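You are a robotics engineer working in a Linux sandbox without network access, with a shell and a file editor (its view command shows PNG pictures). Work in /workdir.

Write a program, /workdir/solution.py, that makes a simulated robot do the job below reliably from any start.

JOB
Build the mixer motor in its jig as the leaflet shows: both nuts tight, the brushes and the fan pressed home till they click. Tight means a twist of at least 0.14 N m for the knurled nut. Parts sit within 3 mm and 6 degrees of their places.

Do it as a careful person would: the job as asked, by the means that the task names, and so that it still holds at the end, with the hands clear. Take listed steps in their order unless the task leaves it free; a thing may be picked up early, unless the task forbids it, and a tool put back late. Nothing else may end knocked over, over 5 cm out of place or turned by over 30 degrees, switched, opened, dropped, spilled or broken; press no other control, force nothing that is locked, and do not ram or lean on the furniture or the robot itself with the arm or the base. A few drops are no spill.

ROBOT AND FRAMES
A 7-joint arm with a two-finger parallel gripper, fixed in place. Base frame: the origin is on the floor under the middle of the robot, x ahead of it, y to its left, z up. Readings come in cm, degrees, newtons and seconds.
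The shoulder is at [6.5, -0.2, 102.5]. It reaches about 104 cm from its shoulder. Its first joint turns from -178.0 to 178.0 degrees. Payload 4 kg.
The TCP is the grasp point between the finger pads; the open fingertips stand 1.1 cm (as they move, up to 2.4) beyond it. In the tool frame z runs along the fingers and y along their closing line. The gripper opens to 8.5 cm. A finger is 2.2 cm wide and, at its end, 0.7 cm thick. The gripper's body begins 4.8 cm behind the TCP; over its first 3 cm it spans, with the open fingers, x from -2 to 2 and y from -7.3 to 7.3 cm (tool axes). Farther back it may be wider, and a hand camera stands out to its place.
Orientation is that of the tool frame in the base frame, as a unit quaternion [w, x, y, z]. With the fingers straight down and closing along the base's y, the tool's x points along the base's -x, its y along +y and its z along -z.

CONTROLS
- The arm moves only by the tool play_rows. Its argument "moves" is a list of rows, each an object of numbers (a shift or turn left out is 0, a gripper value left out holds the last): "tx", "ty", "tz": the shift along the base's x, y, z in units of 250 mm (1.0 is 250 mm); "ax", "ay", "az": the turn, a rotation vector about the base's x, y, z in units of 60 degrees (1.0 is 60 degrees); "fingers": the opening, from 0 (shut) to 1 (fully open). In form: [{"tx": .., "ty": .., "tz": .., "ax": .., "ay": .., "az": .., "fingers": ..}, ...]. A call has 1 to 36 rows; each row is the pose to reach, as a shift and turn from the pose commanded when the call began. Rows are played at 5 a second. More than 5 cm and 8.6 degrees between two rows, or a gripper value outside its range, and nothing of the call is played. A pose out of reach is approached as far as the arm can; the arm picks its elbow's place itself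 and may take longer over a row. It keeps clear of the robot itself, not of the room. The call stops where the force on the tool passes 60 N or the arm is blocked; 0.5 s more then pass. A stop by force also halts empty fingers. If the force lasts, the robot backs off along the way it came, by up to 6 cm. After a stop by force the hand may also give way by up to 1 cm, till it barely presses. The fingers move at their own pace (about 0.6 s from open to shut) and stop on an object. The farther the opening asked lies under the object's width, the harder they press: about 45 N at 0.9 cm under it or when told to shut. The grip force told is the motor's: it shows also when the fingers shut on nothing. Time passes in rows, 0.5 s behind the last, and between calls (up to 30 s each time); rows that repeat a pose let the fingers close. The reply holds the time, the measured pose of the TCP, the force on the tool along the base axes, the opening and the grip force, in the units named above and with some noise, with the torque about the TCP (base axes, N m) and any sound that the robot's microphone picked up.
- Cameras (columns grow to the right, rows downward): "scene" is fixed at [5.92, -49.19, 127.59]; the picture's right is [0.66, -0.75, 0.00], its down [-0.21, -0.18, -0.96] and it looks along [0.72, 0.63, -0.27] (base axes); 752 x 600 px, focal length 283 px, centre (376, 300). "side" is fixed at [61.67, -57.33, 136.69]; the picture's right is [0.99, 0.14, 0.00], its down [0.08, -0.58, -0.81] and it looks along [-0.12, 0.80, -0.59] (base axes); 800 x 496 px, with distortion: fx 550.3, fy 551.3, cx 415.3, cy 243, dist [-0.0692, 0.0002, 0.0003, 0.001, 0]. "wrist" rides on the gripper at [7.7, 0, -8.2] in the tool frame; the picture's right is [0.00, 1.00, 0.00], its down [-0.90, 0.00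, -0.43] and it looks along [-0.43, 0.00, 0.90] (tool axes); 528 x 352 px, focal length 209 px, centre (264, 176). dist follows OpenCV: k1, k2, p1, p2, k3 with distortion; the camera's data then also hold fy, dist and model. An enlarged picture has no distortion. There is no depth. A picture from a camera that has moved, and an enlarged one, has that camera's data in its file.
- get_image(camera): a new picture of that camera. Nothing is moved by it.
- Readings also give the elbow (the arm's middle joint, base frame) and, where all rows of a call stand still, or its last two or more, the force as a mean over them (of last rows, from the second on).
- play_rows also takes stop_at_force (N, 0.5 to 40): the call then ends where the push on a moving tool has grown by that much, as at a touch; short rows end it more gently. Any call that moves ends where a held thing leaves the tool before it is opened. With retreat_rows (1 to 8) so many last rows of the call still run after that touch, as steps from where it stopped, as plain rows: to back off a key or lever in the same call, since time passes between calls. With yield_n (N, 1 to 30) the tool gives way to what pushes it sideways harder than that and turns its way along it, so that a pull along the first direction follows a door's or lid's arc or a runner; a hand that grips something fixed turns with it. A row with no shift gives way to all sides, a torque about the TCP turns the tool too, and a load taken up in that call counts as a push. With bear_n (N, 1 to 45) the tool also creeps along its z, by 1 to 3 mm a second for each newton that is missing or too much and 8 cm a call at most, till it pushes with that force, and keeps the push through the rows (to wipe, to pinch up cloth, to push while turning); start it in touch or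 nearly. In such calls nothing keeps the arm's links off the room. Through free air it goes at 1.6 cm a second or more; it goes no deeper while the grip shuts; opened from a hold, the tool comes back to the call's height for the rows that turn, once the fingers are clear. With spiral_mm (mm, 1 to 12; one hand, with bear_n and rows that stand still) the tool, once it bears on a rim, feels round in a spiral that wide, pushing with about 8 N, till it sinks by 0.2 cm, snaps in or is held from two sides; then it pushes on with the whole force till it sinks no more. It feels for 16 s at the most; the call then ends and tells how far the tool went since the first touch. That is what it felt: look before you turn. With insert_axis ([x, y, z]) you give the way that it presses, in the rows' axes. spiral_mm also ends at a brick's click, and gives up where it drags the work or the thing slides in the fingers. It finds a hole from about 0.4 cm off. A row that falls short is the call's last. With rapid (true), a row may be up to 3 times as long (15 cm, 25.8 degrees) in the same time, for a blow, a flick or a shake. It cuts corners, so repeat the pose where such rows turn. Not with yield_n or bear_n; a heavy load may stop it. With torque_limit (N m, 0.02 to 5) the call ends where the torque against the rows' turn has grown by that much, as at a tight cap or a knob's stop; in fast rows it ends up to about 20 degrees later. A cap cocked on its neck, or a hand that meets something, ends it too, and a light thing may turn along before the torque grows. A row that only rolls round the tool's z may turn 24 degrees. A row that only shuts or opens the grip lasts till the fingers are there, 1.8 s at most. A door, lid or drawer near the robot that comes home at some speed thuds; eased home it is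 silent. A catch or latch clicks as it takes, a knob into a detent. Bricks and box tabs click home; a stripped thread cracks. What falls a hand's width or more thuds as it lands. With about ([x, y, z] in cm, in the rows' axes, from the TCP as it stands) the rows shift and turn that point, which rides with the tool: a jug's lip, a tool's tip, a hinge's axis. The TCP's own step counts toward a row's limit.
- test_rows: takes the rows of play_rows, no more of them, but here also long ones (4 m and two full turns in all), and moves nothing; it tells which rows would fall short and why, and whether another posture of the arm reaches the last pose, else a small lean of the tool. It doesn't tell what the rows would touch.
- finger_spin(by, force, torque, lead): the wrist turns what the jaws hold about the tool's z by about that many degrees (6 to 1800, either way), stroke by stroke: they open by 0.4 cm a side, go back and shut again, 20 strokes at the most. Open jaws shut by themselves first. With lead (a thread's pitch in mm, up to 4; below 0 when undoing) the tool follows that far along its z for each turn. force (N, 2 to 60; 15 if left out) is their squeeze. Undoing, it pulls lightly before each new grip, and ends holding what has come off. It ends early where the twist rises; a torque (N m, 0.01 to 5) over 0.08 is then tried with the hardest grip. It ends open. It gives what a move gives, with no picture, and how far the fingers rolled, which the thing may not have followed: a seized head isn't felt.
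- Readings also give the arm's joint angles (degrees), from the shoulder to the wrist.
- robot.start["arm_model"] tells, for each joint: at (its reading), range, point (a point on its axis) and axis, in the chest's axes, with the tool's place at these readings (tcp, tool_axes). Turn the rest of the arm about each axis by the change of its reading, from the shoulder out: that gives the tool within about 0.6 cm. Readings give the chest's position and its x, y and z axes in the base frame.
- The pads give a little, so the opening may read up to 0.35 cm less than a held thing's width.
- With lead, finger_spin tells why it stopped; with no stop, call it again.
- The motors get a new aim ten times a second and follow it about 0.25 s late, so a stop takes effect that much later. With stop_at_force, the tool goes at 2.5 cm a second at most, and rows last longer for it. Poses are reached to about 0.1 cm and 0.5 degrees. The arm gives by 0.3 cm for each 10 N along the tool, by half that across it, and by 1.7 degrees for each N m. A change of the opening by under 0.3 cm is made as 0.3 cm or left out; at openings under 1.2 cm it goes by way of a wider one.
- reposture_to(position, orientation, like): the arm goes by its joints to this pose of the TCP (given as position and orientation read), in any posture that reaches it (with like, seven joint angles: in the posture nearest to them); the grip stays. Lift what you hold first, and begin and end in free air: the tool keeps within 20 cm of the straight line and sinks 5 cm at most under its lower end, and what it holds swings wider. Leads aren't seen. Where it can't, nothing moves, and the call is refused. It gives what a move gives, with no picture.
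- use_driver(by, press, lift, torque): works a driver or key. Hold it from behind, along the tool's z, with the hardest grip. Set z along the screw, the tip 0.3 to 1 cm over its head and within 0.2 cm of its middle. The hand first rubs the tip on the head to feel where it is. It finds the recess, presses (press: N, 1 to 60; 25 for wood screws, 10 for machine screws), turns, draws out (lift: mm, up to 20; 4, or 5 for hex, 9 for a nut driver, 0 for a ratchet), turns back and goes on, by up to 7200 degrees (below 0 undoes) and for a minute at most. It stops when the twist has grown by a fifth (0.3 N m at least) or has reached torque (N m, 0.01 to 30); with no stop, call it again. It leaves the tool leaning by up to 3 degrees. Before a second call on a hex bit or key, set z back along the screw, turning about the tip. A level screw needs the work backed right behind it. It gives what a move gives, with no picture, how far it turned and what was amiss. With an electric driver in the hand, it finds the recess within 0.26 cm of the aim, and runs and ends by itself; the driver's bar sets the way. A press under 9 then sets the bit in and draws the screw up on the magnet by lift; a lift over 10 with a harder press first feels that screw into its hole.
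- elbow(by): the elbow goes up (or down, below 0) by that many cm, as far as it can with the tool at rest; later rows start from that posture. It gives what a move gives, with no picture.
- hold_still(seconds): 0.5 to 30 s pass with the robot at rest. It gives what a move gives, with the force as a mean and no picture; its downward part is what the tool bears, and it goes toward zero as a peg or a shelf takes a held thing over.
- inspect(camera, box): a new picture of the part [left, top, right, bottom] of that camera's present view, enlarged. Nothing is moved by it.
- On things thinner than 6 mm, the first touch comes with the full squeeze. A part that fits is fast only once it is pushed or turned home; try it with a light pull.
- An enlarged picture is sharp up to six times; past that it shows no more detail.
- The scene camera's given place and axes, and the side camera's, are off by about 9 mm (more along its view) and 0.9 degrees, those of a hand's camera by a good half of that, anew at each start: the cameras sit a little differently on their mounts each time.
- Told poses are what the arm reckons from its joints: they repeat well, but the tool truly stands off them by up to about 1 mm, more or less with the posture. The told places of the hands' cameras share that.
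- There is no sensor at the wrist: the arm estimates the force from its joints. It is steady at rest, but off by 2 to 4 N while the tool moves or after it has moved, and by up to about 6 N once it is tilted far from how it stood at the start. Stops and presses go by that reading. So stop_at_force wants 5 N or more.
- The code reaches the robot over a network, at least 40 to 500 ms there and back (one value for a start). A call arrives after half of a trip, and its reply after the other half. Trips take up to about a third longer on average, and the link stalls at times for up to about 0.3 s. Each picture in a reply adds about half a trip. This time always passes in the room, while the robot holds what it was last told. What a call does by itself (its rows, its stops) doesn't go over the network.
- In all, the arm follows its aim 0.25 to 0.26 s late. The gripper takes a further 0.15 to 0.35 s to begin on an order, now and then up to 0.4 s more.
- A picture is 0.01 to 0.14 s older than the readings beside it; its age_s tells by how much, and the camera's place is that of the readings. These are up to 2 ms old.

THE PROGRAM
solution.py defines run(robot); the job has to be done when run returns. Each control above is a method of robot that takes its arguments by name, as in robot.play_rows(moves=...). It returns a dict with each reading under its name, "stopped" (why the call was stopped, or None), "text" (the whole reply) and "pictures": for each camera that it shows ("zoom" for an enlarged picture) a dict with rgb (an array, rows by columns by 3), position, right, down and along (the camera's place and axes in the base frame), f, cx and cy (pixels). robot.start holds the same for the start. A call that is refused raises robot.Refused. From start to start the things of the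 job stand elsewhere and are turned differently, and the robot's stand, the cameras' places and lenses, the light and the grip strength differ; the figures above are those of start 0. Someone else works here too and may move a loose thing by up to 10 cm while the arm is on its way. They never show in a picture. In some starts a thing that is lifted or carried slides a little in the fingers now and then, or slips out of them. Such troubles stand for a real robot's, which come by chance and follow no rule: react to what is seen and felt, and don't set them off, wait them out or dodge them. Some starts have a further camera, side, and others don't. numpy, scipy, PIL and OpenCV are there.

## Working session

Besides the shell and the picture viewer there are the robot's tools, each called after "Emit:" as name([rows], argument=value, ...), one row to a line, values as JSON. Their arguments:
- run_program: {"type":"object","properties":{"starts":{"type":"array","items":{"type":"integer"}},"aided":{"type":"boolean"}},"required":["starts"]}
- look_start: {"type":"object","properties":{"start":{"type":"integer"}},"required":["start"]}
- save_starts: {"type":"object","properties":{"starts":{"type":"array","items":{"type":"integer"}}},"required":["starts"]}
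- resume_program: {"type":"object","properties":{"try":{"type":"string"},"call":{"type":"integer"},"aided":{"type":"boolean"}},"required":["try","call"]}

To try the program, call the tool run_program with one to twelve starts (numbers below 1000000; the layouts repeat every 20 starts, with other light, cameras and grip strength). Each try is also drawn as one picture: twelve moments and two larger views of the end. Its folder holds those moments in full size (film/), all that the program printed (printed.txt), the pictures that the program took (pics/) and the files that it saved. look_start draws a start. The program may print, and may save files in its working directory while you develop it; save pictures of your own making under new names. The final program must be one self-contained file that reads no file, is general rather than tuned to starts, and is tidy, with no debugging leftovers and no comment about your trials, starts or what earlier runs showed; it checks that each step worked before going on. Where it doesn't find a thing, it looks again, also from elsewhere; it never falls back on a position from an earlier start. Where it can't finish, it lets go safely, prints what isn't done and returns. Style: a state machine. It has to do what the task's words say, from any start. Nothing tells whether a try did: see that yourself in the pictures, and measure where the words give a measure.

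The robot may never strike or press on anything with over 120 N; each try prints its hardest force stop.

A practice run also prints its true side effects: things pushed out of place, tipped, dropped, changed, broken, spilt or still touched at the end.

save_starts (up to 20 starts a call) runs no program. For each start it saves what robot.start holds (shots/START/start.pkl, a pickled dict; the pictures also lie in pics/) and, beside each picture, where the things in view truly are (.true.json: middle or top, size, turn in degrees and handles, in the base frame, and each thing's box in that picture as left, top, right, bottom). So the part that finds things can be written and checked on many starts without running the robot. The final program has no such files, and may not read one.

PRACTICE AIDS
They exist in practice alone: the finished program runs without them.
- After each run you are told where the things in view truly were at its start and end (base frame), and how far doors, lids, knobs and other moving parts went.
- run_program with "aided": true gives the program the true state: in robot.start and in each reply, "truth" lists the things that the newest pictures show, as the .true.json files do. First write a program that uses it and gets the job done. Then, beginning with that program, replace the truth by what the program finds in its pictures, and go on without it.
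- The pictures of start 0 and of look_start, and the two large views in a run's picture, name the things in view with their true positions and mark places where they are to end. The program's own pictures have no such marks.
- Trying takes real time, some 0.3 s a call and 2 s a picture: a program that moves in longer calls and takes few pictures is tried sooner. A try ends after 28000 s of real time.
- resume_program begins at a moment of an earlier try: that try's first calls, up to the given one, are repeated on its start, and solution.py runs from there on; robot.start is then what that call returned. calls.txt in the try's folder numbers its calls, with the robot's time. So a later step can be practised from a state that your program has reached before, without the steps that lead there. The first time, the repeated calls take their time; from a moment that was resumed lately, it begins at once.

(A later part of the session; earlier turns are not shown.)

```bash
cd /workdir && sed -n 261,620p src/80_job.py; cat dev/harness.py
```

```text
                break
            at_origin = apart(arm.tool, shift(z=4) @ self.origin) < 0.5
            placed = None if self.unsure and at_origin else self.stage(thing).best(self.hold, self.grasp.grip.width)[1]
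            goal = self.origin if placed is None else placed @ self.hold
            goal = shift(z=max(0.0, self.bench.height + 0.12 - hand_lowest(goal, self.grasp.grip.width))) @ goal
            note("set down", back=placed is None, at=goal[:3, 3], polar=arm.polar(goal))
            if placed is None and at_origin:
                break
            self.travel(shift(z=3 if placed is not None else 4) @ goal)
        if self.edge_on(shift(z=0.7) @ goal, 0.5, 9):
            arm.go(shift(z=0.5) @ goal, 0.2)
            arm.go(goal, 0.1, stop_at_force=7)
        self.check_hold(least=1)
        self.let_go()
        thing.examined, thing.flat, thing.shifts = False, True, thing.shifts + (placed is not None)
        arm.go(arm.tool @ shift(z=-4.5), 0.8)
        return "choose"

    # -- fitting a part

    @property
    def home(self):
        """The part's place in the motor, as the hand camera last had it."""
        return self.bias @ self.frame @ self.placing.home

    @property
    def way(self):
        return self.frame[:3, :3] @ self.step.way

    def goal(self, short):
        """The tool's pose with the held part this far short of home."""
        return pose(-self.way * short) @ self.home @ self.hold

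    def shortfall(self):
        placed = self.arm.tool @ inv(self.hold) if self.held else self.part.pose
        return float((self.home[:3, 3] - placed[:3, 3]) @ self.way)

    def bring(self):
        """Settle how the part, as it lies in the fingers now, is to go in, and carry it to the motor."""
        self.check_hold()
        if self.unsure:
            raise Trouble(f"the {self.step.kind} has slid too far in the fingers")
        placing = best_placing(self.arm, self.room(), self.step, self.frame, self.hold, self.grasp.grip.width)
        if placing.home is None:
            raise Trouble(f"the {self.step.kind} can't be fitted as it is held")
        self.bias, self.placing = np.eye(4), placing
        note("placing", cost=placing.cost, drop=placing.drop, polar=self.arm.polar(self.goal(0)))
        self.arm.heard, self.fast, self.mends = [], self.step.kind not in MENDS, 0
        self.travel(self.goal(self.step.lead + self.step.hover))
        self.entering = True
        return "aim"

    def anchor(self, view, point, reach=9.0, kinds=None):
        """How the motor's parts round this point stand off their recorded places, as this view has them."""
        def moved(x):
            return pose(point) @ twist(x) @ pose(-point)

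        sights = []
        for thing in [self.jig] + self.done:
            if kinds is None or thing.kind in kinds:
                near = thing.solid.within(lambda p, q=carry(inv(thing.pose), point): np.linalg.norm(p - q, axis=1) < reach)
                sights.append((view, near, lambda x, at=thing.pose: moved(x) @ at, self.bench.screens(point, thing)))
        x, share = align(sights, (0.1, 0.1, 0.04, 0.05, 0.05, 0.3), 0.35)
        note("anchor", x=x, share=share, show=([view], [(s[1], s[2](x)) for s in sights]))
        return moved(x)

    def backed_off(self):
        """The tool's pose with the part drawn straight back to where it is aimed from."""
        return pose(-self.way * max(0.0, self.step.lead + self.step.hover - self.shortfall())) @ self.arm.tool

    def heed_slide(self, least):
        if self.check_hold(least=least) or self.unsure:
            self.arm.go(self.backed_off(), 0.5)
            raise Trouble(f"the {self.step.kind} has slid in the fingers", "bring")

    def aim(self):
        """Look at the part and its place together, and line them up."""
        arm, step = self.arm, self.step
        self.heed_slide(0)
        entry = carry(self.frame @ self.placing.home, (0, 0, 0)) - self.way * step.lead
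        around = entry + step.guide[0] * np.array([(a, b, 0) for a in (-0.6, 0.6) for b in (-0.6, 0.6)] + [(0, 0, -0.8)])
        self.bias = self.anchor(arm.look_at(around, 0.5), entry, *step.guide)
        self.line_up()
        if step.kind == "brush":
            return "plug"
        self.heed_slide(1)
        return "insert"

    def line_up(self):
        """Creep up to the entry, correcting as the part comes on."""
        arm, step, errs = self.arm, self.step, []
        for gap in (0.9, 0.5, 0.35, 0.25, 0.2, 0.2):
            arm.go(self.goal(step.lead + gap), 0.4 if gap > 0.6 else 0.2)
            off = carry(arm.tool @ inv(self.hold), (0, 0, 0)) - carry(self.goal(step.lead + gap) @ inv(self.hold), (0, 0, 0))
            errs.append(np.linalg.norm(np.cross(off, self.way)))
            if gap < 0.4 and errs[-1] < 0.04:
                break
        note("aimed", errs=errs)

    def feed(self, end):
        """Go on, slowly at first, until the part is this far short of home. Returns whether it got there."""
        first = max(end, self.shortfall() - 0.9)
        return self.edge_on(self.goal(first), 0.1) and (first == end or self.edge_on(self.goal(end), 0.3))

    def insert(self):
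        """Feed the part in. Where it is held up, see whether it has slid, and try a little to each side."""
        arm, step, drop = self.arm, self.step, self.placing.drop
        tries, centre, deepest = 0, self.bias, self.shortfall()
        side, enough = unit(np.cross(self.way, self.frame[:3, 0])), max(drop, step.tight) + 0.25
        while not self.feed(drop if drop > 0.4 else -0.4) and self.shortfall() > enough:
            slid = self.check_hold(least=1)
            short = self.shortfall()
            note("held up", short=short, force=arm.force, tries=tries)
            if tries == len(PECKS) or slid and farthest(self.held.solid, arm.tool @ inv(self.hold), self.goal(short) @ inv(self.hold)) > 0.8:
                raise Trouble(f"the {step.title} does not go in")
            if short < enough:
                break
            if short < deepest - 0.6:
                tries, centre, deepest = 0, self.bias, short
            arm.go(pose(-self.way * 0.4) @ arm.tool, 0.2)
            radius, angle = PECKS[tries]
            self.bias, tries = pose(turn(self.way, angle) @ side * radius * (not slid)) @ centre, tries + 1
            arm.go(self.goal(short + 0.3), 0.1)
        note("inserted", short=self.shortfall(), force=arm.force, off=arm.tool[:3, 3] - self.goal(0)[:3, 3])
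        if step.kind == "bearing":
            self.press(self.goal(0), 12, 0.27 if step.title == "lower bearing" else None)
        if step.kind == "fan":
            self.press(self.goal(0), 46)
        if step.kind in ("bearing", "nut"):
            self.let_go()
            return MENDS[step.kind]
        return "release"

    def press(self, home, most, slack=None):
        """Push toward this pose of the tool, on its line, till a click is heard or the force is `most`; then ease off.

        With `slack`, a stop that near to the pose will do; held up farther off, the tool feels round in a small circle.
        Returns how far short of the pose it stopped.
        """
        arm, way, side = self.arm, self.way, unit(np.cross(self.way, self.frame[:3, 0]))
        arm.aim, start, rest = arm.tool, arm.tool, arm.force
        offsets, offset, gain, stride = iter(CIRCLES), np.zeros(3), 0.0, 0.0
        for _ in range(70):
            error = home[:3, 3] + offset - arm.tool[:3, 3]
            ahead, pushing = error @ way, (rest - arm.force) @ way
            note("push", short=ahead, off=error - way * ahead, force=arm.force, sound=arm.heard)
            if "snap" in arm.heard or ahead < -0.45 or slack and ahead < slack and gain < 0.03 and pushing > 20:
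                break
            if pushing > most - 1.5:
                radius, angle = next(offsets, (None, None))
                if slack is None or ahead < slack or radius is None:
                    break
                error = error - offset
                offset = turn(way, angle) @ side * radius
                error = error + offset
            stride = np.clip((most - pushing) / 24, -0.1, 0.55 if gain > 0.6 * stride > 0 and ahead > 1.1 else 0.25)
            before = arm.tool[:3, 3]
            if not arm.push(way * stride + 0.8 * (error - way * ahead), 0.2):
                break
            gain = (arm.tool[:3, 3] - before) @ way
        eased_off = pose(way * ((arm.tool[:3, 3] - start[:3, 3]) @ way) + offset) @ start
        arm.play(arm.line(arm.aim, eased_off, 0.4), base=arm.aim)
        return ahead

    def seat(self):
        """Press a bearing, or a fan that has not clicked, home with the fingertips; a cocked bearing also at its rim."""
        arm, thing, short = self.arm, self.part, max(self.shortfall(), 0.0)
        opening = 1.1 if self.step.title == "upper bearing" else 0.5
        rotation = (self.home @ self.chosen[1].hold)[:3, :3]
        edge = -1.1 if rotation[2, 0] > 0.2 else 0
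        goal = pose(carry(self.home, (0, 0, thing.solid.high[2])) - rotation @ (edge, 0, tip_reach(opening)), rotation)
        if self.mends:
            self.travel(shift(z=short + 3) @ goal, opening)
        else:
            arm.go(shift(z=1.3) @ arm.tool, 0.4)
            arm.set_fingers(opening)
        for aside in (0,) if not edge else (0.65, -0.65, 0) if self.mends else (0, 0.65, -0.65, 0):
            spot = pose(unit(rotation[:, 0] * (1, 1, 0)) * aside) @ goal
            arm.go(shift(z=short + 0.5) @ spot, 0.3)
            arm.go(shift(z=short + 0.3) @ spot, 0.1)
            arm.go(shift(z=-0.2) @ spot, 0.1, stop_at_force=6)
            left = self.press(spot, 46 if self.mends or not edge else 36, 0.07 if thing.kind == "bearing" and not aside else None)
            note("seated", aside=aside, left=left)
            if left < 0.08 and not aside:
                break
            arm.go(shift(z=0.6) @ arm.tool, 0.3)
        arm.go(shift(z=4) @ arm.tool, 0.8)
        return "verify"

    def screw(self):
        """Take a nut that sits on its stud squarely, and turn it down tight."""
        arm, grasp = self.arm, self.chosen[1]
        tool = pose(-self.way * max(self.shortfall(), 0.0)) @ self.home @ grasp.hold
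        if self.mends:
            self.travel(shift(z=3) @ tool, open_wide(grasp.grip))
        if apart(arm.tool, tool) > 0.08 or between(arm.tool[:3, 2], tool[:3, 2]) > 1.5:
            self.edge_on(tool, 0.2)
        for _ in range(4):
            arm.read(arm.robot.finger_spin(by=900, force=15, torque=0.25, lead=1.0))
            note("spun", width=arm.opening, left=(arm.tool[:3, 3] - (self.home @ grasp.hold)[:3, 3]), text=arm.stopped)
            if arm.stopped:
                break
        self.fast, arm.aim = "torque asked for" in (arm.stopped or ""), arm.tool
        arm.go(shift(z=4) @ arm.tool, 0.8)
        return "verify"

    def give(self):
        """How far the top of the motor has given way to the part."""
        top = self.done[7]
        view = self.arm.look_at(top.skin[::10], 1.0)
        shifts = np.arange(-0.6, 1.2, 0.04)
        scores = sweep(top.solid, self.bias @ top.pose, shifts[:, None] * self.way, [view], 0.08, self.bench.screens(top.centre, top))
        note("give", shift=shifts[scores.argmax()], score=scores.max(), show=([view], [(top.solid, pose(shifts[scores.argmax()] * self.way) @ self.bias @ top.pose)]))
        return shifts[scores.argmax()]

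    def plug(self):
        """Slide a brush part way into its holder. A miss is seen, not felt: the motor tips that easily."""
        arm, step, centre = self.arm, self.step, self.bias
        across = np.cross(Z, self.way)
        for aside, up in BRUSH_TRIES:
            if aside or up:
                self.bias = pose(across * aside + Z * up) @ centre
                self.line_up()
            arm.push(self.way * (self.shortfall() - step.lead + 0.55), 0.09)
            if self.shortfall() + self.give() < step.lead - 0.22:
                break
            arm.push(-self.way * 0.85, 0.15)
            if self.give() < -0.15:
                break
        else:
            raise Trouble("the brush finds no way in")
        for reach in (0.15, 0.25, 0.35):
            arm.push(self.way * (self.shortfall() - 0.8), 0.09)
            if self.shortfall() + self.give() < 0.97:
                break
            wiggle = [pose(d * reach * k) @ arm.aim for d in (Z, across, Z) for k in (0.5, 1, 0.5, 0, -0.5, -1, -0.5, 0)]
            arm.play(wiggle, base=arm.aim)
        short = self.shortfall()
        self.let_go()
        self.part.pose = pose(-self.way * short) @ self.frame @ self.placing.home
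        arm.go(shift(z=4) @ arm.tool, 0.5)
        return "pinch"

    def pinch(self):
        """Squeeze a brush home: one finger on its cap, the other behind the upper bracket."""
        arm, brush, top = self.arm, self.part, self.done[7]
        home = self.frame @ self.placing.home
        width = 6.76
        poses = [home @ shift(3.2) @ spin(Z, -12 * side) @ pose((-1.41, -2.15 * side, 0.4), tool_down(yaw))
                 for side in (1, -1) for yaw in (90, -90)]
        tips = min(poses, key=lambda tool: strain(arm, tool @ shift(z=-2)))
        self.travel(tips @ shift(z=-7.5), FULL_OPEN)
        view = arm.look_at(np.vstack([top.skin[::10], brush.skin[::10]]), 0.8)
        bias = self.anchor(view, top.centre, 6.0, ("upper bracket",))
        shorts, screens = np.arange(-0.1, 1.5, 0.04), self.bench.screens(brush.centre, brush)
        found = []
        for sag in (0, 3, 6, 9, 12):
            placed = bias @ home @ shift(1.2, 0, 0.7) @ spin(Y, -sag) @ shift(-1.2, 0, -0.7)
            scores = sweep(brush.solid, placed, -shorts[:, None] * self.way, [view], 0.08, screens)
            found.append((scores.max(), shorts[scores.argmax()], 2.9 * math.tan(math.radians(sag)), placed))
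        score, short, sag, placed = max(found, key=lambda f: f[0])
        note("brush stands", short=short, sag=sag, score=[f[0] for f in found], show=([view], [(brush.solid, pose(-self.way * short) @ placed)]))

        def hand(left, opening, rise):
            """The pose with the outer finger on the cap of a brush that is `left` short of home."""
            return pose(Z * rise - self.way * (left + (width - opening) / 2)) @ bias @ tips @ shift(z=-tip_reach(opening))

        start = hand((short + FULL_OPEN - width) / 2, FULL_OPEN, -sag / 2)
        arm.go(shift(z=2.4) @ start, 0.6)
        arm.go(shift(z=2.0) @ start, 0.2)
        if not arm.go(start, 0.2, stop_at_force=7):
            note("pinch stopped", off=arm.tool[:3, 3] - start[:3, 3], force=arm.force)
        if sag > 0.2:
            arm.go(hand(short - 0.2, FULL_OPEN, -sag / 2), 0.1)
            arm.go(hand(short - 0.45, FULL_OPEN, sag / 2), 0.08)
            short -= 0.3
        last = -1.1
        for left in np.arange(short + 0.1, -1.2, -0.36):
            opening = width + max(left, 0)
            arm.play([hand(max(left, 0), opening, sag / 2)] * 2, width + left, base=arm.aim)
            note("push", left=left, width=arm.opening, force=arm.force, torque=arm.torque, sound=arm.heard)
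            if left < last:
                break
            if "snap" in arm.heard:
                last = max(last, min(left, -0.1))
        arm.play([hand(0.8, FULL_OPEN, sag / 2)], FULL_OPEN, base=arm.aim)
        arm.go(shift(z=5) @ arm.tool, 0.6)
        return "verify"

    def release(self):
        self.let_go()
        self.arm.go(shift(z=4) @ self.arm.tool, 0.8)
        return "verify"

    # -- checking a step

    def motor_views(self, margin):
        """Two views of the part, each set right by the parts that are in place."""
        views = self.views_of(self.part, margin)
        for view in views:
            view.tool = inv(self.anchor(view, self.part.pose[:3, 3])) @ view.tool
        return views

    def standing(self, placed):
        """How far a part in this pose is short of home, and whether it is on its way there: in line and not tilted."""
        home, middle = self.frame @ self.placing.home, self.part.solid.middle
        offset = carry(home, middle) - carry(placed, middle)
        upright = between(placed[:3, 2], home[:3, 2]) < (14 if self.part.kind in MENDS else 5)
        return float(offset @ self.way), upright and np.linalg.norm(np.cross(offset, self.way)) < 0.4

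    def verify(self):
        """See that the part sits in its place, and has clicked or is tight if it should be."""
        thing = self.part
        thing.pose = self.frame @ self.placing.home
        views, screens = self.motor_views(2.0), self.bench.screens(thing.centre, thing)
        placed, share = refine(thing.solid, thing.pose, views, (0.1, 0.1, 0.2, 3, 3, 2), 0.4, screens)
        note("verified", thing, placed, share, views, local=(inv(self.frame) @ placed)[:3, 3], tilt=between(placed[:3, 2], Z))
        short, in_line = self.standing(placed)
        if thing.kind == "bearing":
            self.fast = short < 0.06 and between(placed[:3, 2], Z) < 4
        self.fast = self.fast or thing.kind in ("brush", "fan") and "snap" in self.arm.heard
        if share < (0.3 if self.mends else 0.38) or short > 0.24 or not in_line:
            raise Trouble(f"the {self.step.title} is not in its place", "trace")
        if not self.fast and self.mends < 3:
            self.mends += 1
            raise Trouble(f"the {self.step.title} is not fast", MENDS[thing.kind])
        thing.pose = refine(thing.solid, thing.pose, views, (0.1, 0.1, 0.002, 0.02, 0.02, 1), 0.3, screens)[0]
        thing.fitted = True
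        self.done.append(thing)
        self.troubles, self.searches = 0, 1
        return "choose"

    def trace(self):
        """Look for the part all along its way into the motor, and choose how to go on from there."""
        thing, lead, home = self.part, self.step.lead, self.frame @ self.placing.home
        thing.pose = pose(-self.way * lead / 2) @ home
        views, screens = self.motor_views(2.5 + lead / 2), self.bench.screens(thing.centre, thing)
        guesses = [nudged(home, np.r_[-self.way * short, turn(Z, yaw) @ X * tilt], thing.solid.middle)
                   for short in np.arange(0, lead + 1.1, 1.0) for tilt, yaw in [(0, 0)] + [(8, yaw) for yaw in range(0, 360, 90)]]
        tried = sorted((search(thing.solid, guess, views, 0.75, 0.15, (0,), 0.6, screens) for guess in guesses), key=lambda pair: -pair[1])
        placed, share = max((refine(thing.solid, guess, views, (0.3, 0.3, 0.3, 6, 6, 5), 0.3, screens) for guess, _ in tried[:4]),
                            key=lambda pair: pair[1])
        note("traced", thing, placed, share, views, standing=self.standing(placed))
        if share < 0.36:
            self.bench.things.remove(thing)
            return "survey"
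        thing.pose, thing.shifts, self.mends = placed, 0, self.mends + 1
        short, in_line = self.standing(placed)
        if in_line and short < 0.2:
            return "verify"
        return MENDS[thing.kind] if in_line and thing.kind in MENDS and short < lead - 0.1 else "choose"


# ======== development harness
import pickle, sys, types, time, traceback, os
LOG = {'n': 0, 'file': None, 'robot': None, 'truth': {}}
def fmt(v):
    if isinstance(v, (np.ndarray, list, tuple)) and len(v) and not isinstance(v[0], str): return np.array2string(np.asarray(v, float), precision=2, suppress_small=True).replace('\n', '')
    return f'{v:.2f}' if isinstance(v, float) else str(v)
def log(*a):
    with open('log.txt', 'a') as f: print(f"[{LOG['robot'].calls}]", *a, file=f)
def note(what, thing=None, placed=None, share=None, views=(), show=None, **kw):
    s = what
    if thing is not None:
        s += f' {thing.kind} share {share:.2f} at {fmt(carry(placed, thing.solid.middle))} moved {fmt(carry(placed, thing.solid.middle) - thing.centre)} rot {fmt(rotvec(placed @ inv(thing.pose)))}'
        show = (views, [(thing.solid, placed)])
        if what in ('verified', 'located', 'traced') and 'truth' in LOG['robot'].start:
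            LOG['robot'].hold_still(seconds=0.5)
            T = [t for t in LOG['truth'].values() if NAMES.get(t['name']) == thing.kind]
            if T: t = min(T, key=lambda t: math.dist(t['centre'], carry(placed, thing.solid.middle))); s += f" TRUE {t['centre']} tilt {t['tilt']}"
    elif share is not None: kw['share'] = share
    if show:
        ims = []
        for v in show[0]:
            im = np.ascontiguousarray(v.rgb.copy())
            for solid, at in show[1]:
                job = LOG['job']
                others = job.bench.screens(at[:3, 3], thing) if job.bench else []
                others = [(a, b) for a, b in others if not (a.prisms is solid.prisms and apart(b, at) < 1)]
                e = v.visible(solid, at, others)
                for u, w in v.project(carry(at, e[:, :3])): cv2.circle(im, (int(u * 16), int(w * 16)), 12, (0, 255, 0), -1, cv2.LINE_AA, 4)
            ims.append(im)
        name = f"n{LOG['robot'].calls:04d}_{what.replace(' ', '')}.jpg"
        cv2.imwrite(name, np.hstack(ims)[..., ::-1], [cv2.IMWRITE_JPEG_QUALITY, 85])
    if what == 'push' and LOG.get('watch'):
        LOG['truth'].clear(); LOG['robot'].hold_still(seconds=0.5); kw['T'] = str([true(k) for k in LOG['watch']])
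    if what in ('census', 'free fit'): return
    log(s, ' '.join(f'{k}={fmt(v)}' for k, v in kw.items()))
class Counting:
    def __init__(self, robot, calls=0): self._r, self.calls, self.start, self.Refused = robot, calls, robot.start, robot.Refused
    def __getattr__(self, name):
        f = getattr(self._r, name)
        def call(**kw):
            r = f(**kw); self.calls += 1
            if r.get('stopped') and 'stop_at_force' not in kw: log('STOP', name, r['stopped'])
            if 'heard' in r['text']: log('HEARD', heard(r['text']))
            if 'joint angles' in r and (abs(r['joint angles'][4]) > 150 or abs(r['joint angles'][2]) > 95): log('JOINTS', r['joint angles'])
            if r.get('stopped') and 'stop_at_force' in kw and 'changed by as much' not in r['stopped']: log('STOP', r['stopped'])
            olds = list(LOG['truth'])
            for t in r.get('truth', []) or []:
                old = [k for k in olds if k[0] == t['name']]; job = LOG.get('job')
                if len(old) < sum(u['name'] == t['name'] for u in r['truth']) or len(old) < (KINDS[NAMES[t['name']]].count if NAMES.get(t['name']) in KINDS else 1): old = []
                if job and job.bench and old and min(math.dist(k[1], t['centre']) for k in old) > 0.6 and not (job.held and job.held.kind == NAMES.get(t['name'])) and math.dist(t['centre'][:2], job.jig.centre[:2]) > 6:
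                    log('MOVED', t['name'], t['centre'], t['tilt'], 'from', min((k[1] for k in old), key=lambda c: math.dist(c, t['centre'])), 'tcp', r.get('position'))
                for k in [k for k in LOG['truth'] if k[0] == t['name'] and math.dist(k[1], t['centre']) < 1]: del LOG['truth'][k]
                LOG['truth'][t['name'], tuple(t['centre'])] = t
            return r
        return call
def heard(text): return [l for l in text.split('\n') if any(k in l for k in ('sound', 'click', 'thud', 'heard'))]
def stock(job, new):
    T = truth_census(job)
    def err(a): return min([np.linalg.norm(a.centre - t.centre) for t in T if t.kind == a.kind] or [99])
    log('stock', ' '.join(f'{a.kind[:4]}{err(a):.1f}' for a in new), 'missing', job.missing())
def surveyed(job): job.arm.read(job.arm.robot.hold_still(seconds=0.5))
NAMES = {"lower bracket": "lower bracket", "sealed bearing": "bearing", "mixer armature": "armature", "air baffle": "air baffle", "field coil": "field coil", "upper bracket": "upper bracket", "spacer sleeve": "sleeve", "knurled nut": "nut", "carbon brush": "brush", "cooling fan": "fan", "drilled block": "block", "parts board": "board", "leaflet": "leaflet"}
def from_truth(t):
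    kind = NAMES.get(t['name'])
    if not kind: return None
    R = turn(Z, t['yaw']); c = np.array(t['centre'], float)
    if kind == 'leaflet': return Thing(kind, pose(np.r_[c[:2], 72] - R @ Y * 9.65, R @ turn(X, 62.5)))
    if kind == 'brush': R = turn(Z, t['yaw'] + 90)
    elif t['tilt'] > 5: R = R @ turn(X, t['tilt'])
    return Thing(kind, pose(c - R @ SOLIDS[kind].middle, R))
def truth_census(job): return [x for x in map(from_truth, LOG['truth'].values()) if x]
if 'census' not in globals(): census = truth_census
class P(pickle.Pickler):
    def persistent_id(self, o):
        if isinstance(o, Counting): return 'robot'
        if isinstance(o, type) and o.__name__ in globals() and globals()[o.__name__] is o and o.__module__ == Thing.__module__: return 'class ' + o.__name__
        if isinstance(o, Solid) : return 'solid ' + [k for k, v in SOLIDS.items() if v.prisms is o.prisms][0]
class U(pickle.Unpickler):
    def persistent_load(self, i):
        return LOG['robot'] if i == 'robot' else globals()[i[6:]] if i.startswith('class') else SOLIDS[i[6:]]
View.__getstate__ = lambda self: {**self.__dict__, 'blurred': {}, 'fields': {}}
def run(robot):
    LOG['robot'] = r = Counting(robot)
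    if RESUME:
        global STOP
        job, state, r.calls = min((U(open('/workdir/runs/' + f, 'rb')).load() for f in RESUME.split()), key=lambda s: math.dist(s[0].arm.tool[:3, 3], robot.start['position']))
        if isinstance(STOP, int): STOP = (len(job.done) + STOP, 'choose')
        state = FROM_STATE or state
        for k, v in dict(reason=None, entering=False, fast=True, mends=0, unsure=False, shares=[0.4], origin=None).items(): job.__dict__.setdefault(k, v)
        job.arm.__dict__.setdefault('gripping', job.held is not None)
        for t in (job.bench.things if job.bench else []): t.__dict__.setdefault('tried', [])
    else: job, state = Job(r), 'survey'
    LOG['job'] = job; t0 = time.time()
    try:
        if 'hook' in globals(): state = hook(job, state)
        while state:
            log('==', state, STEPS[min(len(job.done), 13)].title, f't={time.time() - t0:.0f}')
            with open(f's{r.calls:04d}_{len(job.done)}_{state}.pkl', 'wb') as f: P(f).dump((job, state, r.calls))
            if STOP and (len(job.done), state) == STOP: break
            state = job.advance(state) if hasattr(job, 'advance') else getattr(job, state)()
    except Exception:
        log(traceback.format_exc()[-900:])
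    print('done', len(job.done), state, job.reason)
def side(job, point, name, half=3.0, cam='side'):
    p = pickle.load(open(f'/workdir/shots/{START}/start.pkl', 'rb'))['pictures'][cam]
    q = carry(inv(camera_pose(p)), point); u, v = q[:2] / q[2] * p['f'] + (p['cx'], p['cy']); h = max(half * p['f'] / q[2], 40)
    z = LOG['robot'].inspect(camera=cam, box=[int(u - 1.6 * h), int(v - h), int(u + 1.6 * h), int(v + h)])['pictures']['zoom']
    cv2.imwrite(name + '.jpg', z['rgb'][..., ::-1])
def true(kind): return [(t['centre'], t['tilt']) for t in LOG['truth'].values() if NAMES.get(t['name']) == kind]
START = 0
```

```bash
cd /workdir && cat src/30_vision.py src/48_colour.py src/50_survey.py
```

```text
# ---------------------------------------------------------------- fitting solids to pictures

class View:
    """A picture of the hand camera, with the pose and opening that the hand had."""

    def __init__(self, picture, tool, opening, eye):
        self.rgb = np.ascontiguousarray(picture["rgb"][..., :3])
        self.f, self.centre = picture["f"], np.array([picture["cx"], picture["cy"]]) - 0.5
        self.tool, self.opening, self.eye = tool, opening, eye
        self.size = np.array(self.rgb.shape[1::-1])
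        self.floor = 0.35 * float(self.rgb.mean()) + 5
        self.blurred, self.fields = {}, {}

    @property
    def camera(self):
        return self.tool @ self.eye.mount

    def pixels(self, local):
        return local[..., :2] / np.maximum(local[..., 2:], 1e-3) * self.f + self.centre

    def project(self, points):
        return self.pixels(carry(inv(self.camera), points))

    def holds(self, pixels, margin=3):
        return ((pixels > margin) & (pixels < self.size - 1 - margin)).all(-1)

    def smooth(self, blur):
        if blur not in self.blurred:
            if len(self.blurred) > 2:
                self.blurred.clear()
            self.blurred[blur] = cv2.GaussianBlur(self.rgb.astype(np.float32), (0, 0), blur)
        return self.blurred[blur]

    def sample(self, pixels, blur):
        grid = pixels.astype(np.float32)
        return cv2.remap(self.smooth(blur), grid[..., 0], grid[..., 1], cv2.INTER_LINEAR,
                         borderMode=cv2.BORDER_REPLICATE)

    def edge_field(self, pixel):
        """Edge directions as doubled angles, in cells of about this many pixels."""
        shrink = 2 ** (max(0, round(2 * math.log2(pixel))) / 2)
        if shrink not in self.fields:
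            small = cv2.resize(self.smooth(0.4 * shrink + 0.4), None, fx=1 / shrink, fy=1 / shrink,
                               interpolation=cv2.INTER_LINEAR)
            level = cv2.blur(small.mean(-1), (3, 3))[..., None] + self.floor
            gx, gy = (cv2.Sobel(small, cv2.CV_32F, *d, scale=0.25) / level for d in ((1, 0), (0, 1)))
            xx, yy, xy = (gx * gx).sum(-1), (gy * gy).sum(-1), (gx * gy).sum(-1)
            field = np.dstack([xx - yy, 2 * xy]) / (xx + yy + 0.12 ** 2)[..., None]
            self.fields[shrink] = cv2.GaussianBlur(field, (0, 0), 0.7)
        return self.fields[shrink], shrink

    def behind_hand(self, points):
        """Which points (in the tool's frame) the fingers may hide."""
        low, high, _ = hand_boxes(self.opening)
        eye = self.eye.mount[:3, 3]
        enter, leave = ray_span(eye, (points - eye)[:, None], low[SEEN_BOXES] - self.eye.doubt,
                                high[SEEN_BOXES] + self.eye.doubt)
        return ((enter < leave) & (enter > 0) & (enter < 1)).any(1)

    def visible(self, solid, placed, others=()):
        """The contour points of a solid that this picture shows."""
        eye = self.camera[:3, 3]
        local_eye = carry(inv(placed), eye)
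        edges = solid.contours(local_eye)
        edges = edges[self.holds(self.project(carry(placed, edges[:, :3])))]
        edges = edges[~self.behind_hand(carry(inv(self.tool) @ placed, edges[:, :3]))]
        edges = edges[~solid.hides(edges[:, :3] + 1.5 * solid.cell * edges[:, 6:], local_eye)]
        for other, at in others:
            lifted = carry(inv(at) @ placed, edges[:, :3] + 0.08 * edges[:, 6:])
            edges = edges[~other.hides(lifted, carry(inv(at), eye))]
        return edges


class Trace:
    """The contour of a solid in one view, and the picture's edges that lie beside it."""

    def __init__(self, view, edges, to_camera, reach):
        self.view, self.edges, self.points = view, edges, edges[:, :3]
        local = carry(to_camera, self.points)
        self.origin = view.pixels(local)
        along = view.pixels(local + 0.01 * edges[:, 3:6] @ to_camera[:3, :3].T) - self.origin
        along /= np.linalg.norm(along, axis=1, keepdims=True) + 1e-12
        self.normal = along[:, ::-1] * (1, -1)
        self.scale = view.f / np.median(local[:, 2])
        step = max(1.0, reach * self.scale / 16)
        count = max(4, math.ceil(reach * self.scale / step))
        self.offsets = np.arange(-count - 2, count + 3) * step
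        line = self.origin[:, None] + self.offsets[:, None] * self.normal[:, None]
        blur = round(0.8 * step * 2) / 2
        left, mid, right = (view.sample(line + k * 1.5 * step * along[:, None], blur) for k in (-1, 0, 1))
        mean = (left + mid + right) / 3
        level = mean[:, 1:-1].mean(-1) + view.floor
        across = np.linalg.norm(mean[:, 2:] - mean[:, :-2], axis=-1) / level
        lengthwise = np.linalg.norm(right - left, axis=-1)[:, 1:-1] / 1.5 / level
        before, here, after = across[:, :-2], across[:, 1:-1], across[:, 2:]
        power = np.maximum(here - lengthwise[:, 1:-1], 0) ** 2
        self.strength = np.where((here > before) & (here >= after), power / (power + 0.06 ** 2), 0)
        bend = np.minimum(before - 2 * here + after, -1e-9)
        self.found = self.offsets[2:-2] + step * np.clip(0.5 * (before - after) / bend, -0.5, 0.5)

    def place(self, to_camera):
        return ((self.view.pixels(carry(to_camera, self.points)) - self.origin) * self.normal).sum(1)

    def match(self, place, spread):
        """For each point the way to its likeliest edge (cm), and that edge's weight."""
        gap = (self.found - place[:, None]) / self.scale
        spread = max(spread, 0.8 / self.scale)
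        weight = self.strength * np.exp(-0.5 * (gap / spread) ** 2)
        best = (np.arange(len(gap)), weight.argmax(1))
        return gap[best], weight[best]


def align(sights, sigma, reach, start=None, finest=0.022):
    """Fit parameters with a prior of spread `sigma`, so that solids lie on the edges of pictures.

    A sight is (view, solid, function from the parameters to the solid's pose, what may hide it).
    Returns the parameters and the share of the contour that found an edge.
    """
    sigma = np.asarray(sigma, float)
    x = np.zeros(len(sigma)) if start is None else np.array(start, float)
    spread, traces = reach / 2, []
    while True:
        traces = []
        for view, solid, placing, others in sights:
            edges = view.visible(solid, placing(x), others)
            if len(edges) > 8:
                traces.append((Trace(view, edges, inv(view.camera) @ placing(x), 2.5 * spread), placing))
        if not traces:
            return x, 0.0
        frames = [inv(trace.view.camera) for trace, _ in traces]
        for _ in range(6):
            rows, gaps, weights = [], [], []
            for (trace, placing), frame in zip(traces, frames):
                place = trace.place(frame @ placing(x))
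                gap, weight = trace.match(place, spread)
                rows.append(np.stack([trace.place(frame @ placing(x + d)) - place
                                      for d in np.eye(len(x)) * 1e-3], 1) / (1e-3 * trace.scale))
                gaps.append(gap)
                weights.append(weight)
            rows, gaps, weights = np.vstack(rows), np.concatenate(gaps), np.concatenate(weights)
            trust = weights / (3 * spread) ** 2
            normal = rows.T @ (rows * trust[:, None]) + np.diag(sigma ** -2)
            x = x + np.linalg.solve(normal, rows.T @ (gaps * trust) - x / sigma ** 2)
        if spread <= finest:
            return x, float(weights.mean())
        spread = max(finest, spread * 0.55)


def sweep(solid, placed, offsets, views, grain, others=(), most=160):
    """How well the solid's contour lies on edges when it is moved by each of the offsets."""
    total, count = np.zeros(len(offsets)), 0.0
    for view in views:
        edges = view.visible(solid, placed, others)
        if len(edges) < 12:
            continue
        weight = len(edges)
        edges = edges[np.linspace(0, len(edges) - 1, min(most, len(edges))).astype(int)]
        frame = inv(view.camera)
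        local = carry(frame @ placed, edges[:, :3])
        along = view.pixels(local + 0.01 * edges[:, 3:6] @ (frame @ placed)[:3, :3].T) - view.pixels(local)
        angle = 2 * np.arctan2(along[:, 1], along[:, 0])
        field, shrink = view.edge_field(0.7 * grain * view.f / np.median(local[:, 2]))
        moved = local.astype(np.float32) + (offsets @ frame[:3, :3].T).astype(np.float32)[:, None]
        grid = ((view.pixels(moved) + 0.5) / shrink - 0.5).astype(np.float32)
        found = cv2.remap(field, grid[..., 0], grid[..., 1], cv2.INTER_LINEAR)
        total -= weight * (found[..., 0] @ np.cos(angle) + found[..., 1] @ np.sin(angle)) / len(edges)
        count += weight
    return total / max(count, 1)


def lattice(reach, grain, depth=0.0):
    across = np.arange(-round(reach / grain), round(reach / grain) + 1) * grain
    up = np.arange(-round(depth / grain), round(depth / grain) + 1) * grain
    return np.stack(np.meshgrid(across, across, up), -1).reshape(-1, 3)


def search(solid, guess, views, reach, grain, yaws=(0,), depth=0.0, others=(), floor=-math.inf):
    """The best pose above the floor among shifts of the guess and turns about the vertical, and its score."""
    offsets, spare = lattice(reach, grain, depth), carry(guess, solid.skin)[:, 2].min() - floor
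    guess = shift(z=max(-spare, 0)) @ guess
    offsets, best = offsets[offsets[:, 2] >= -max(spare, 0)], (guess, -1.0)
    for yaw in yaws:
        placed = pose(guess[:3, 3], turn(Z, yaw) @ guess[:3, :3])
        scores = sweep(solid, placed, offsets, views, grain, others)
        if scores.max() > best[1]:
            best = (pose(offsets[scores.argmax()]) @ placed, float(scores.max()))
    return best


def nudged(placed, six, pivot=(0, 0, 0)):
    """A pose shifted along and turned about the outer frame's axes, round a point of its own."""
    point = carry(placed, pivot)
    return pose(point) @ twist(six) @ pose(-point) @ placed


def farthest(solid, a, b):
    """How far any point of a solid moves from one pose to the other."""
    return float(np.linalg.norm(carry(a, solid.skin) - carry(b, solid.skin), axis=1).max())


def refine(solid, guess, views, sigma, reach, others=()):
    def placing(x):
        return nudged(guess, x, solid.middle)
    x, share = align([(view, solid, placing, others) for view in views], sigma, reach)
    return placing(x), share


# ---------------------------------------------------------------- colours, measured against the table's blue

def ramp(x, start, end):
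    return np.clip((x - start) / (end - start), 0, 1)


def table_colour(pictures):
    """The mean colour of the bluest things in sight."""
    pixels = np.vstack([rgb[::4, ::4, :3].reshape(-1, 3) for rgb in pictures]).astype(np.float32) + 2
    pixels = pixels[pixels.sum(1) > np.percentile(pixels.sum(1), 25)]
    blueness = pixels[:, 2] / pixels[:, 0]
    return np.median(pixels[blueness > np.percentile(blueness, 85) * 0.9], axis=0)


HUES = {
    "table": lambda light, warm, green: ramp(warm, 0.32, 0.18) * ramp(light, -1.2, -0.8),
    "pale": lambda light, warm, green: ramp(warm, 0.2, 0.36) * ramp(warm, 0.85, 0.7) * ramp(light, -0.7, -0.3),
    "dark": lambda light, warm, green: ramp(light - np.clip(warm, 0, 0.4), -0.7, -1.1) * ramp(warm, 1.1, 0.8),
    "wood": lambda light, warm, green: ramp(warm, 0.7, 0.85) * ramp(warm, 1.4, 1.2) * ramp(green, 0, 0.03) * ramp(light, -0.8, -0.5),
    "brown": lambda light, warm, green: ramp(warm, 0.7, 0.85) * ramp(green, 0.04, 0.01) * ramp(green, -0.17, -0.11),
    "red": lambda light, warm, green: ramp(warm, 0.7, 1.0) * ramp(green, -0.1, -0.2),
    "copper": lambda light, warm, green: ramp(warm, 1.1, 1.3) * ramp(green, -0.17, -0.08),
}


def hue_map(view, *hues):
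    """How far each pixel has one of these hues, from 0 to 1."""
    r, g, b = np.moveaxis(np.log((cv2.GaussianBlur(view.rgb, (0, 0), 0.7).astype(np.float32) + 2) / view.eye.table), -1, 0)
    light, warm = (r + g + b) / 3, r - b
    table = np.abs(warm) < 0.15
    if table.mean() > 0.05:
        light = light - np.percentile(light[table], 60)
    return np.minimum(sum(HUES[hue](light, warm, g - (r + b) / 2) for hue in hues), 1).astype(np.float32)


def silhouette(view, solid, placed, grow=0.0):
    """The pixels that a solid covers, with a rim of `grow` cm."""
    local = carry(inv(view.camera) @ placed, solid.skin)
    local = local[local[:, 2] > 3]
    pixels = np.round(view.pixels(local)).astype(int)
    mask = np.zeros(view.rgb.shape[:2], np.uint8)
    inside = view.holds(pixels, -1)
    if not inside.any():
        return mask > 0
    mask[pixels[inside, 1], pixels[inside, 0]] = 1
    scale = view.f / local[inside, 2].min()
    bridge = 1.7 * solid.step * scale + 1
    mask = cv2.distanceTransform(1 - mask, cv2.DIST_L2, 3) <= bridge + grow * scale
    return binary_fill_holes(cv2.distanceTransform(mask.astype(np.uint8), cv2.DIST_L2, 3) > bridge)


# ---------------------------------------------------------------- survey and calibration

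def on_plane(view, pixels, height):
    camera = view.camera
    rays = np.c_[(pixels - view.centre) / view.f, np.ones(len(pixels))] @ camera[:3, :3].T
    return camera[:3, 3] + rays * (height - camera[2, 3]) / np.minimum(rays[:, 2:], -1e-3)


def table_height(views):
    """The height at which the views agree best on the marks of the blue table top."""
    marks = []
    for view in views:
        grey = np.log(view.smooth(1.5).sum(-1) + 10)
        table = cv2.blur(hue_map(view, "table"), (21, 21)) > 0.8
        marks.append(np.where(table, np.clip(grey - cv2.GaussianBlur(grey, (0, 0), 6), -0.1, 0.1), 0).astype(np.float32))
    pixels = np.stack(np.meshgrid(np.arange(4, views[0].size[0], 6), np.arange(4, views[0].size[1], 6)), -1).reshape(-1, 2)
    heights = views[0].camera[2, 3] - np.arange(22, 65, 0.4)
    scores = np.zeros(len(heights))
    for i, view in enumerate(views):
        own = marks[i][pixels[:, 1], pixels[:, 0]]
        spots = pixels[own != 0]
        for other, mark in zip(views[i + 1:i + 4], marks[i + 1:i + 4]):
            if len(spots) > 50 and apart(other.tool, view.tool) > 5:
                grid = np.stack([other.project(on_plane(view, spots, z)) for z in heights]).astype(np.float32)
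                scores += cv2.remap(mark, grid[..., 0], grid[..., 1], cv2.INTER_LINEAR) @ own[own != 0]
    return float(heights[scores.argmax()])


def find_jig(views, table):
    """The best match to the jig among the patches of bare wood."""
    best = (None, 0.0)
    for view in views:
        wood = cv2.blur(hue_map(view, "wood"), (3, 3)) > 0.5
        for patch in cv2.findContours(wood.astype(np.uint8), cv2.RETR_EXTERNAL, cv2.CHAIN_APPROX_SIMPLE)[0]:
            outline = on_plane(view, patch[:, 0].astype(float), table + 1.5)[:, :2].astype(np.float32)
            (x, y), (length, width), angle = cv2.minAreaRect(outline)
            if length < width:
                length, width, angle = width, length, angle + 90
            if abs(length - 15.5) < 3 and abs(width - 10.5) < 3:
                found = search(SOLIDS["jig"], pose((x, y, table), turn(Z, angle)), [view], 1.8, 0.3, (-3, 0, 3), 1.8)
                best = max(best, found, key=lambda pair: pair[1])
    return best[0]


def calibrate(eye, views, jig):
    """Set the camera's mount so that all views agree on the jig. Returns the jig's pose and the misfit."""
    solid = SOLIDS["jig"]
    marks = np.array([(a * 6.5, b * 4, 1.8) for a in (1, -1) for b in (1, -1)] + [(*at, 1.8) for at in FEET])
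    seen = []
    for view in views:
        placed, _ = search(solid, jig, [view], 2.4, 0.3, (-2.5, 0, 2.5), 2.1)
        placed, share = refine(solid, placed, [view], (1, 1, 1, 1.5, 1.5, 2), 0.5)
        if share > 0.4:
            seen.append((view, view.project(carry(placed, marks))))
    if len(seen) < 5:
        return jig, math.inf
    sigma = np.array([0.6, 0.6, 0.9, 0.6, 0.6, 0.6, 3, 3, 3, 5])

    def unpack(x):
        return eye.told @ twist(x[:6]), nudged(jig, np.r_[x[6:9], 0, 0, x[9]])

    def misfits(x):
        mount, placed = unpack(x)
        local = [carry(inv(view.tool @ mount) @ placed, marks) for view, _ in seen]
        return np.concatenate([((view.pixels(p) - pixels) * p[:, 2:] / view.f).ravel() for (view, pixels), p in zip(seen, local)])

    x = least_squares(lambda x: np.r_[misfits(x) / 0.08, x / sigma], np.zeros(10), loss="soft_l1").x
    eye.mount, placed = unpack(x)
    eye.doubt = 0.25
    return placed, float(np.median(np.abs(misfits(x))))
```

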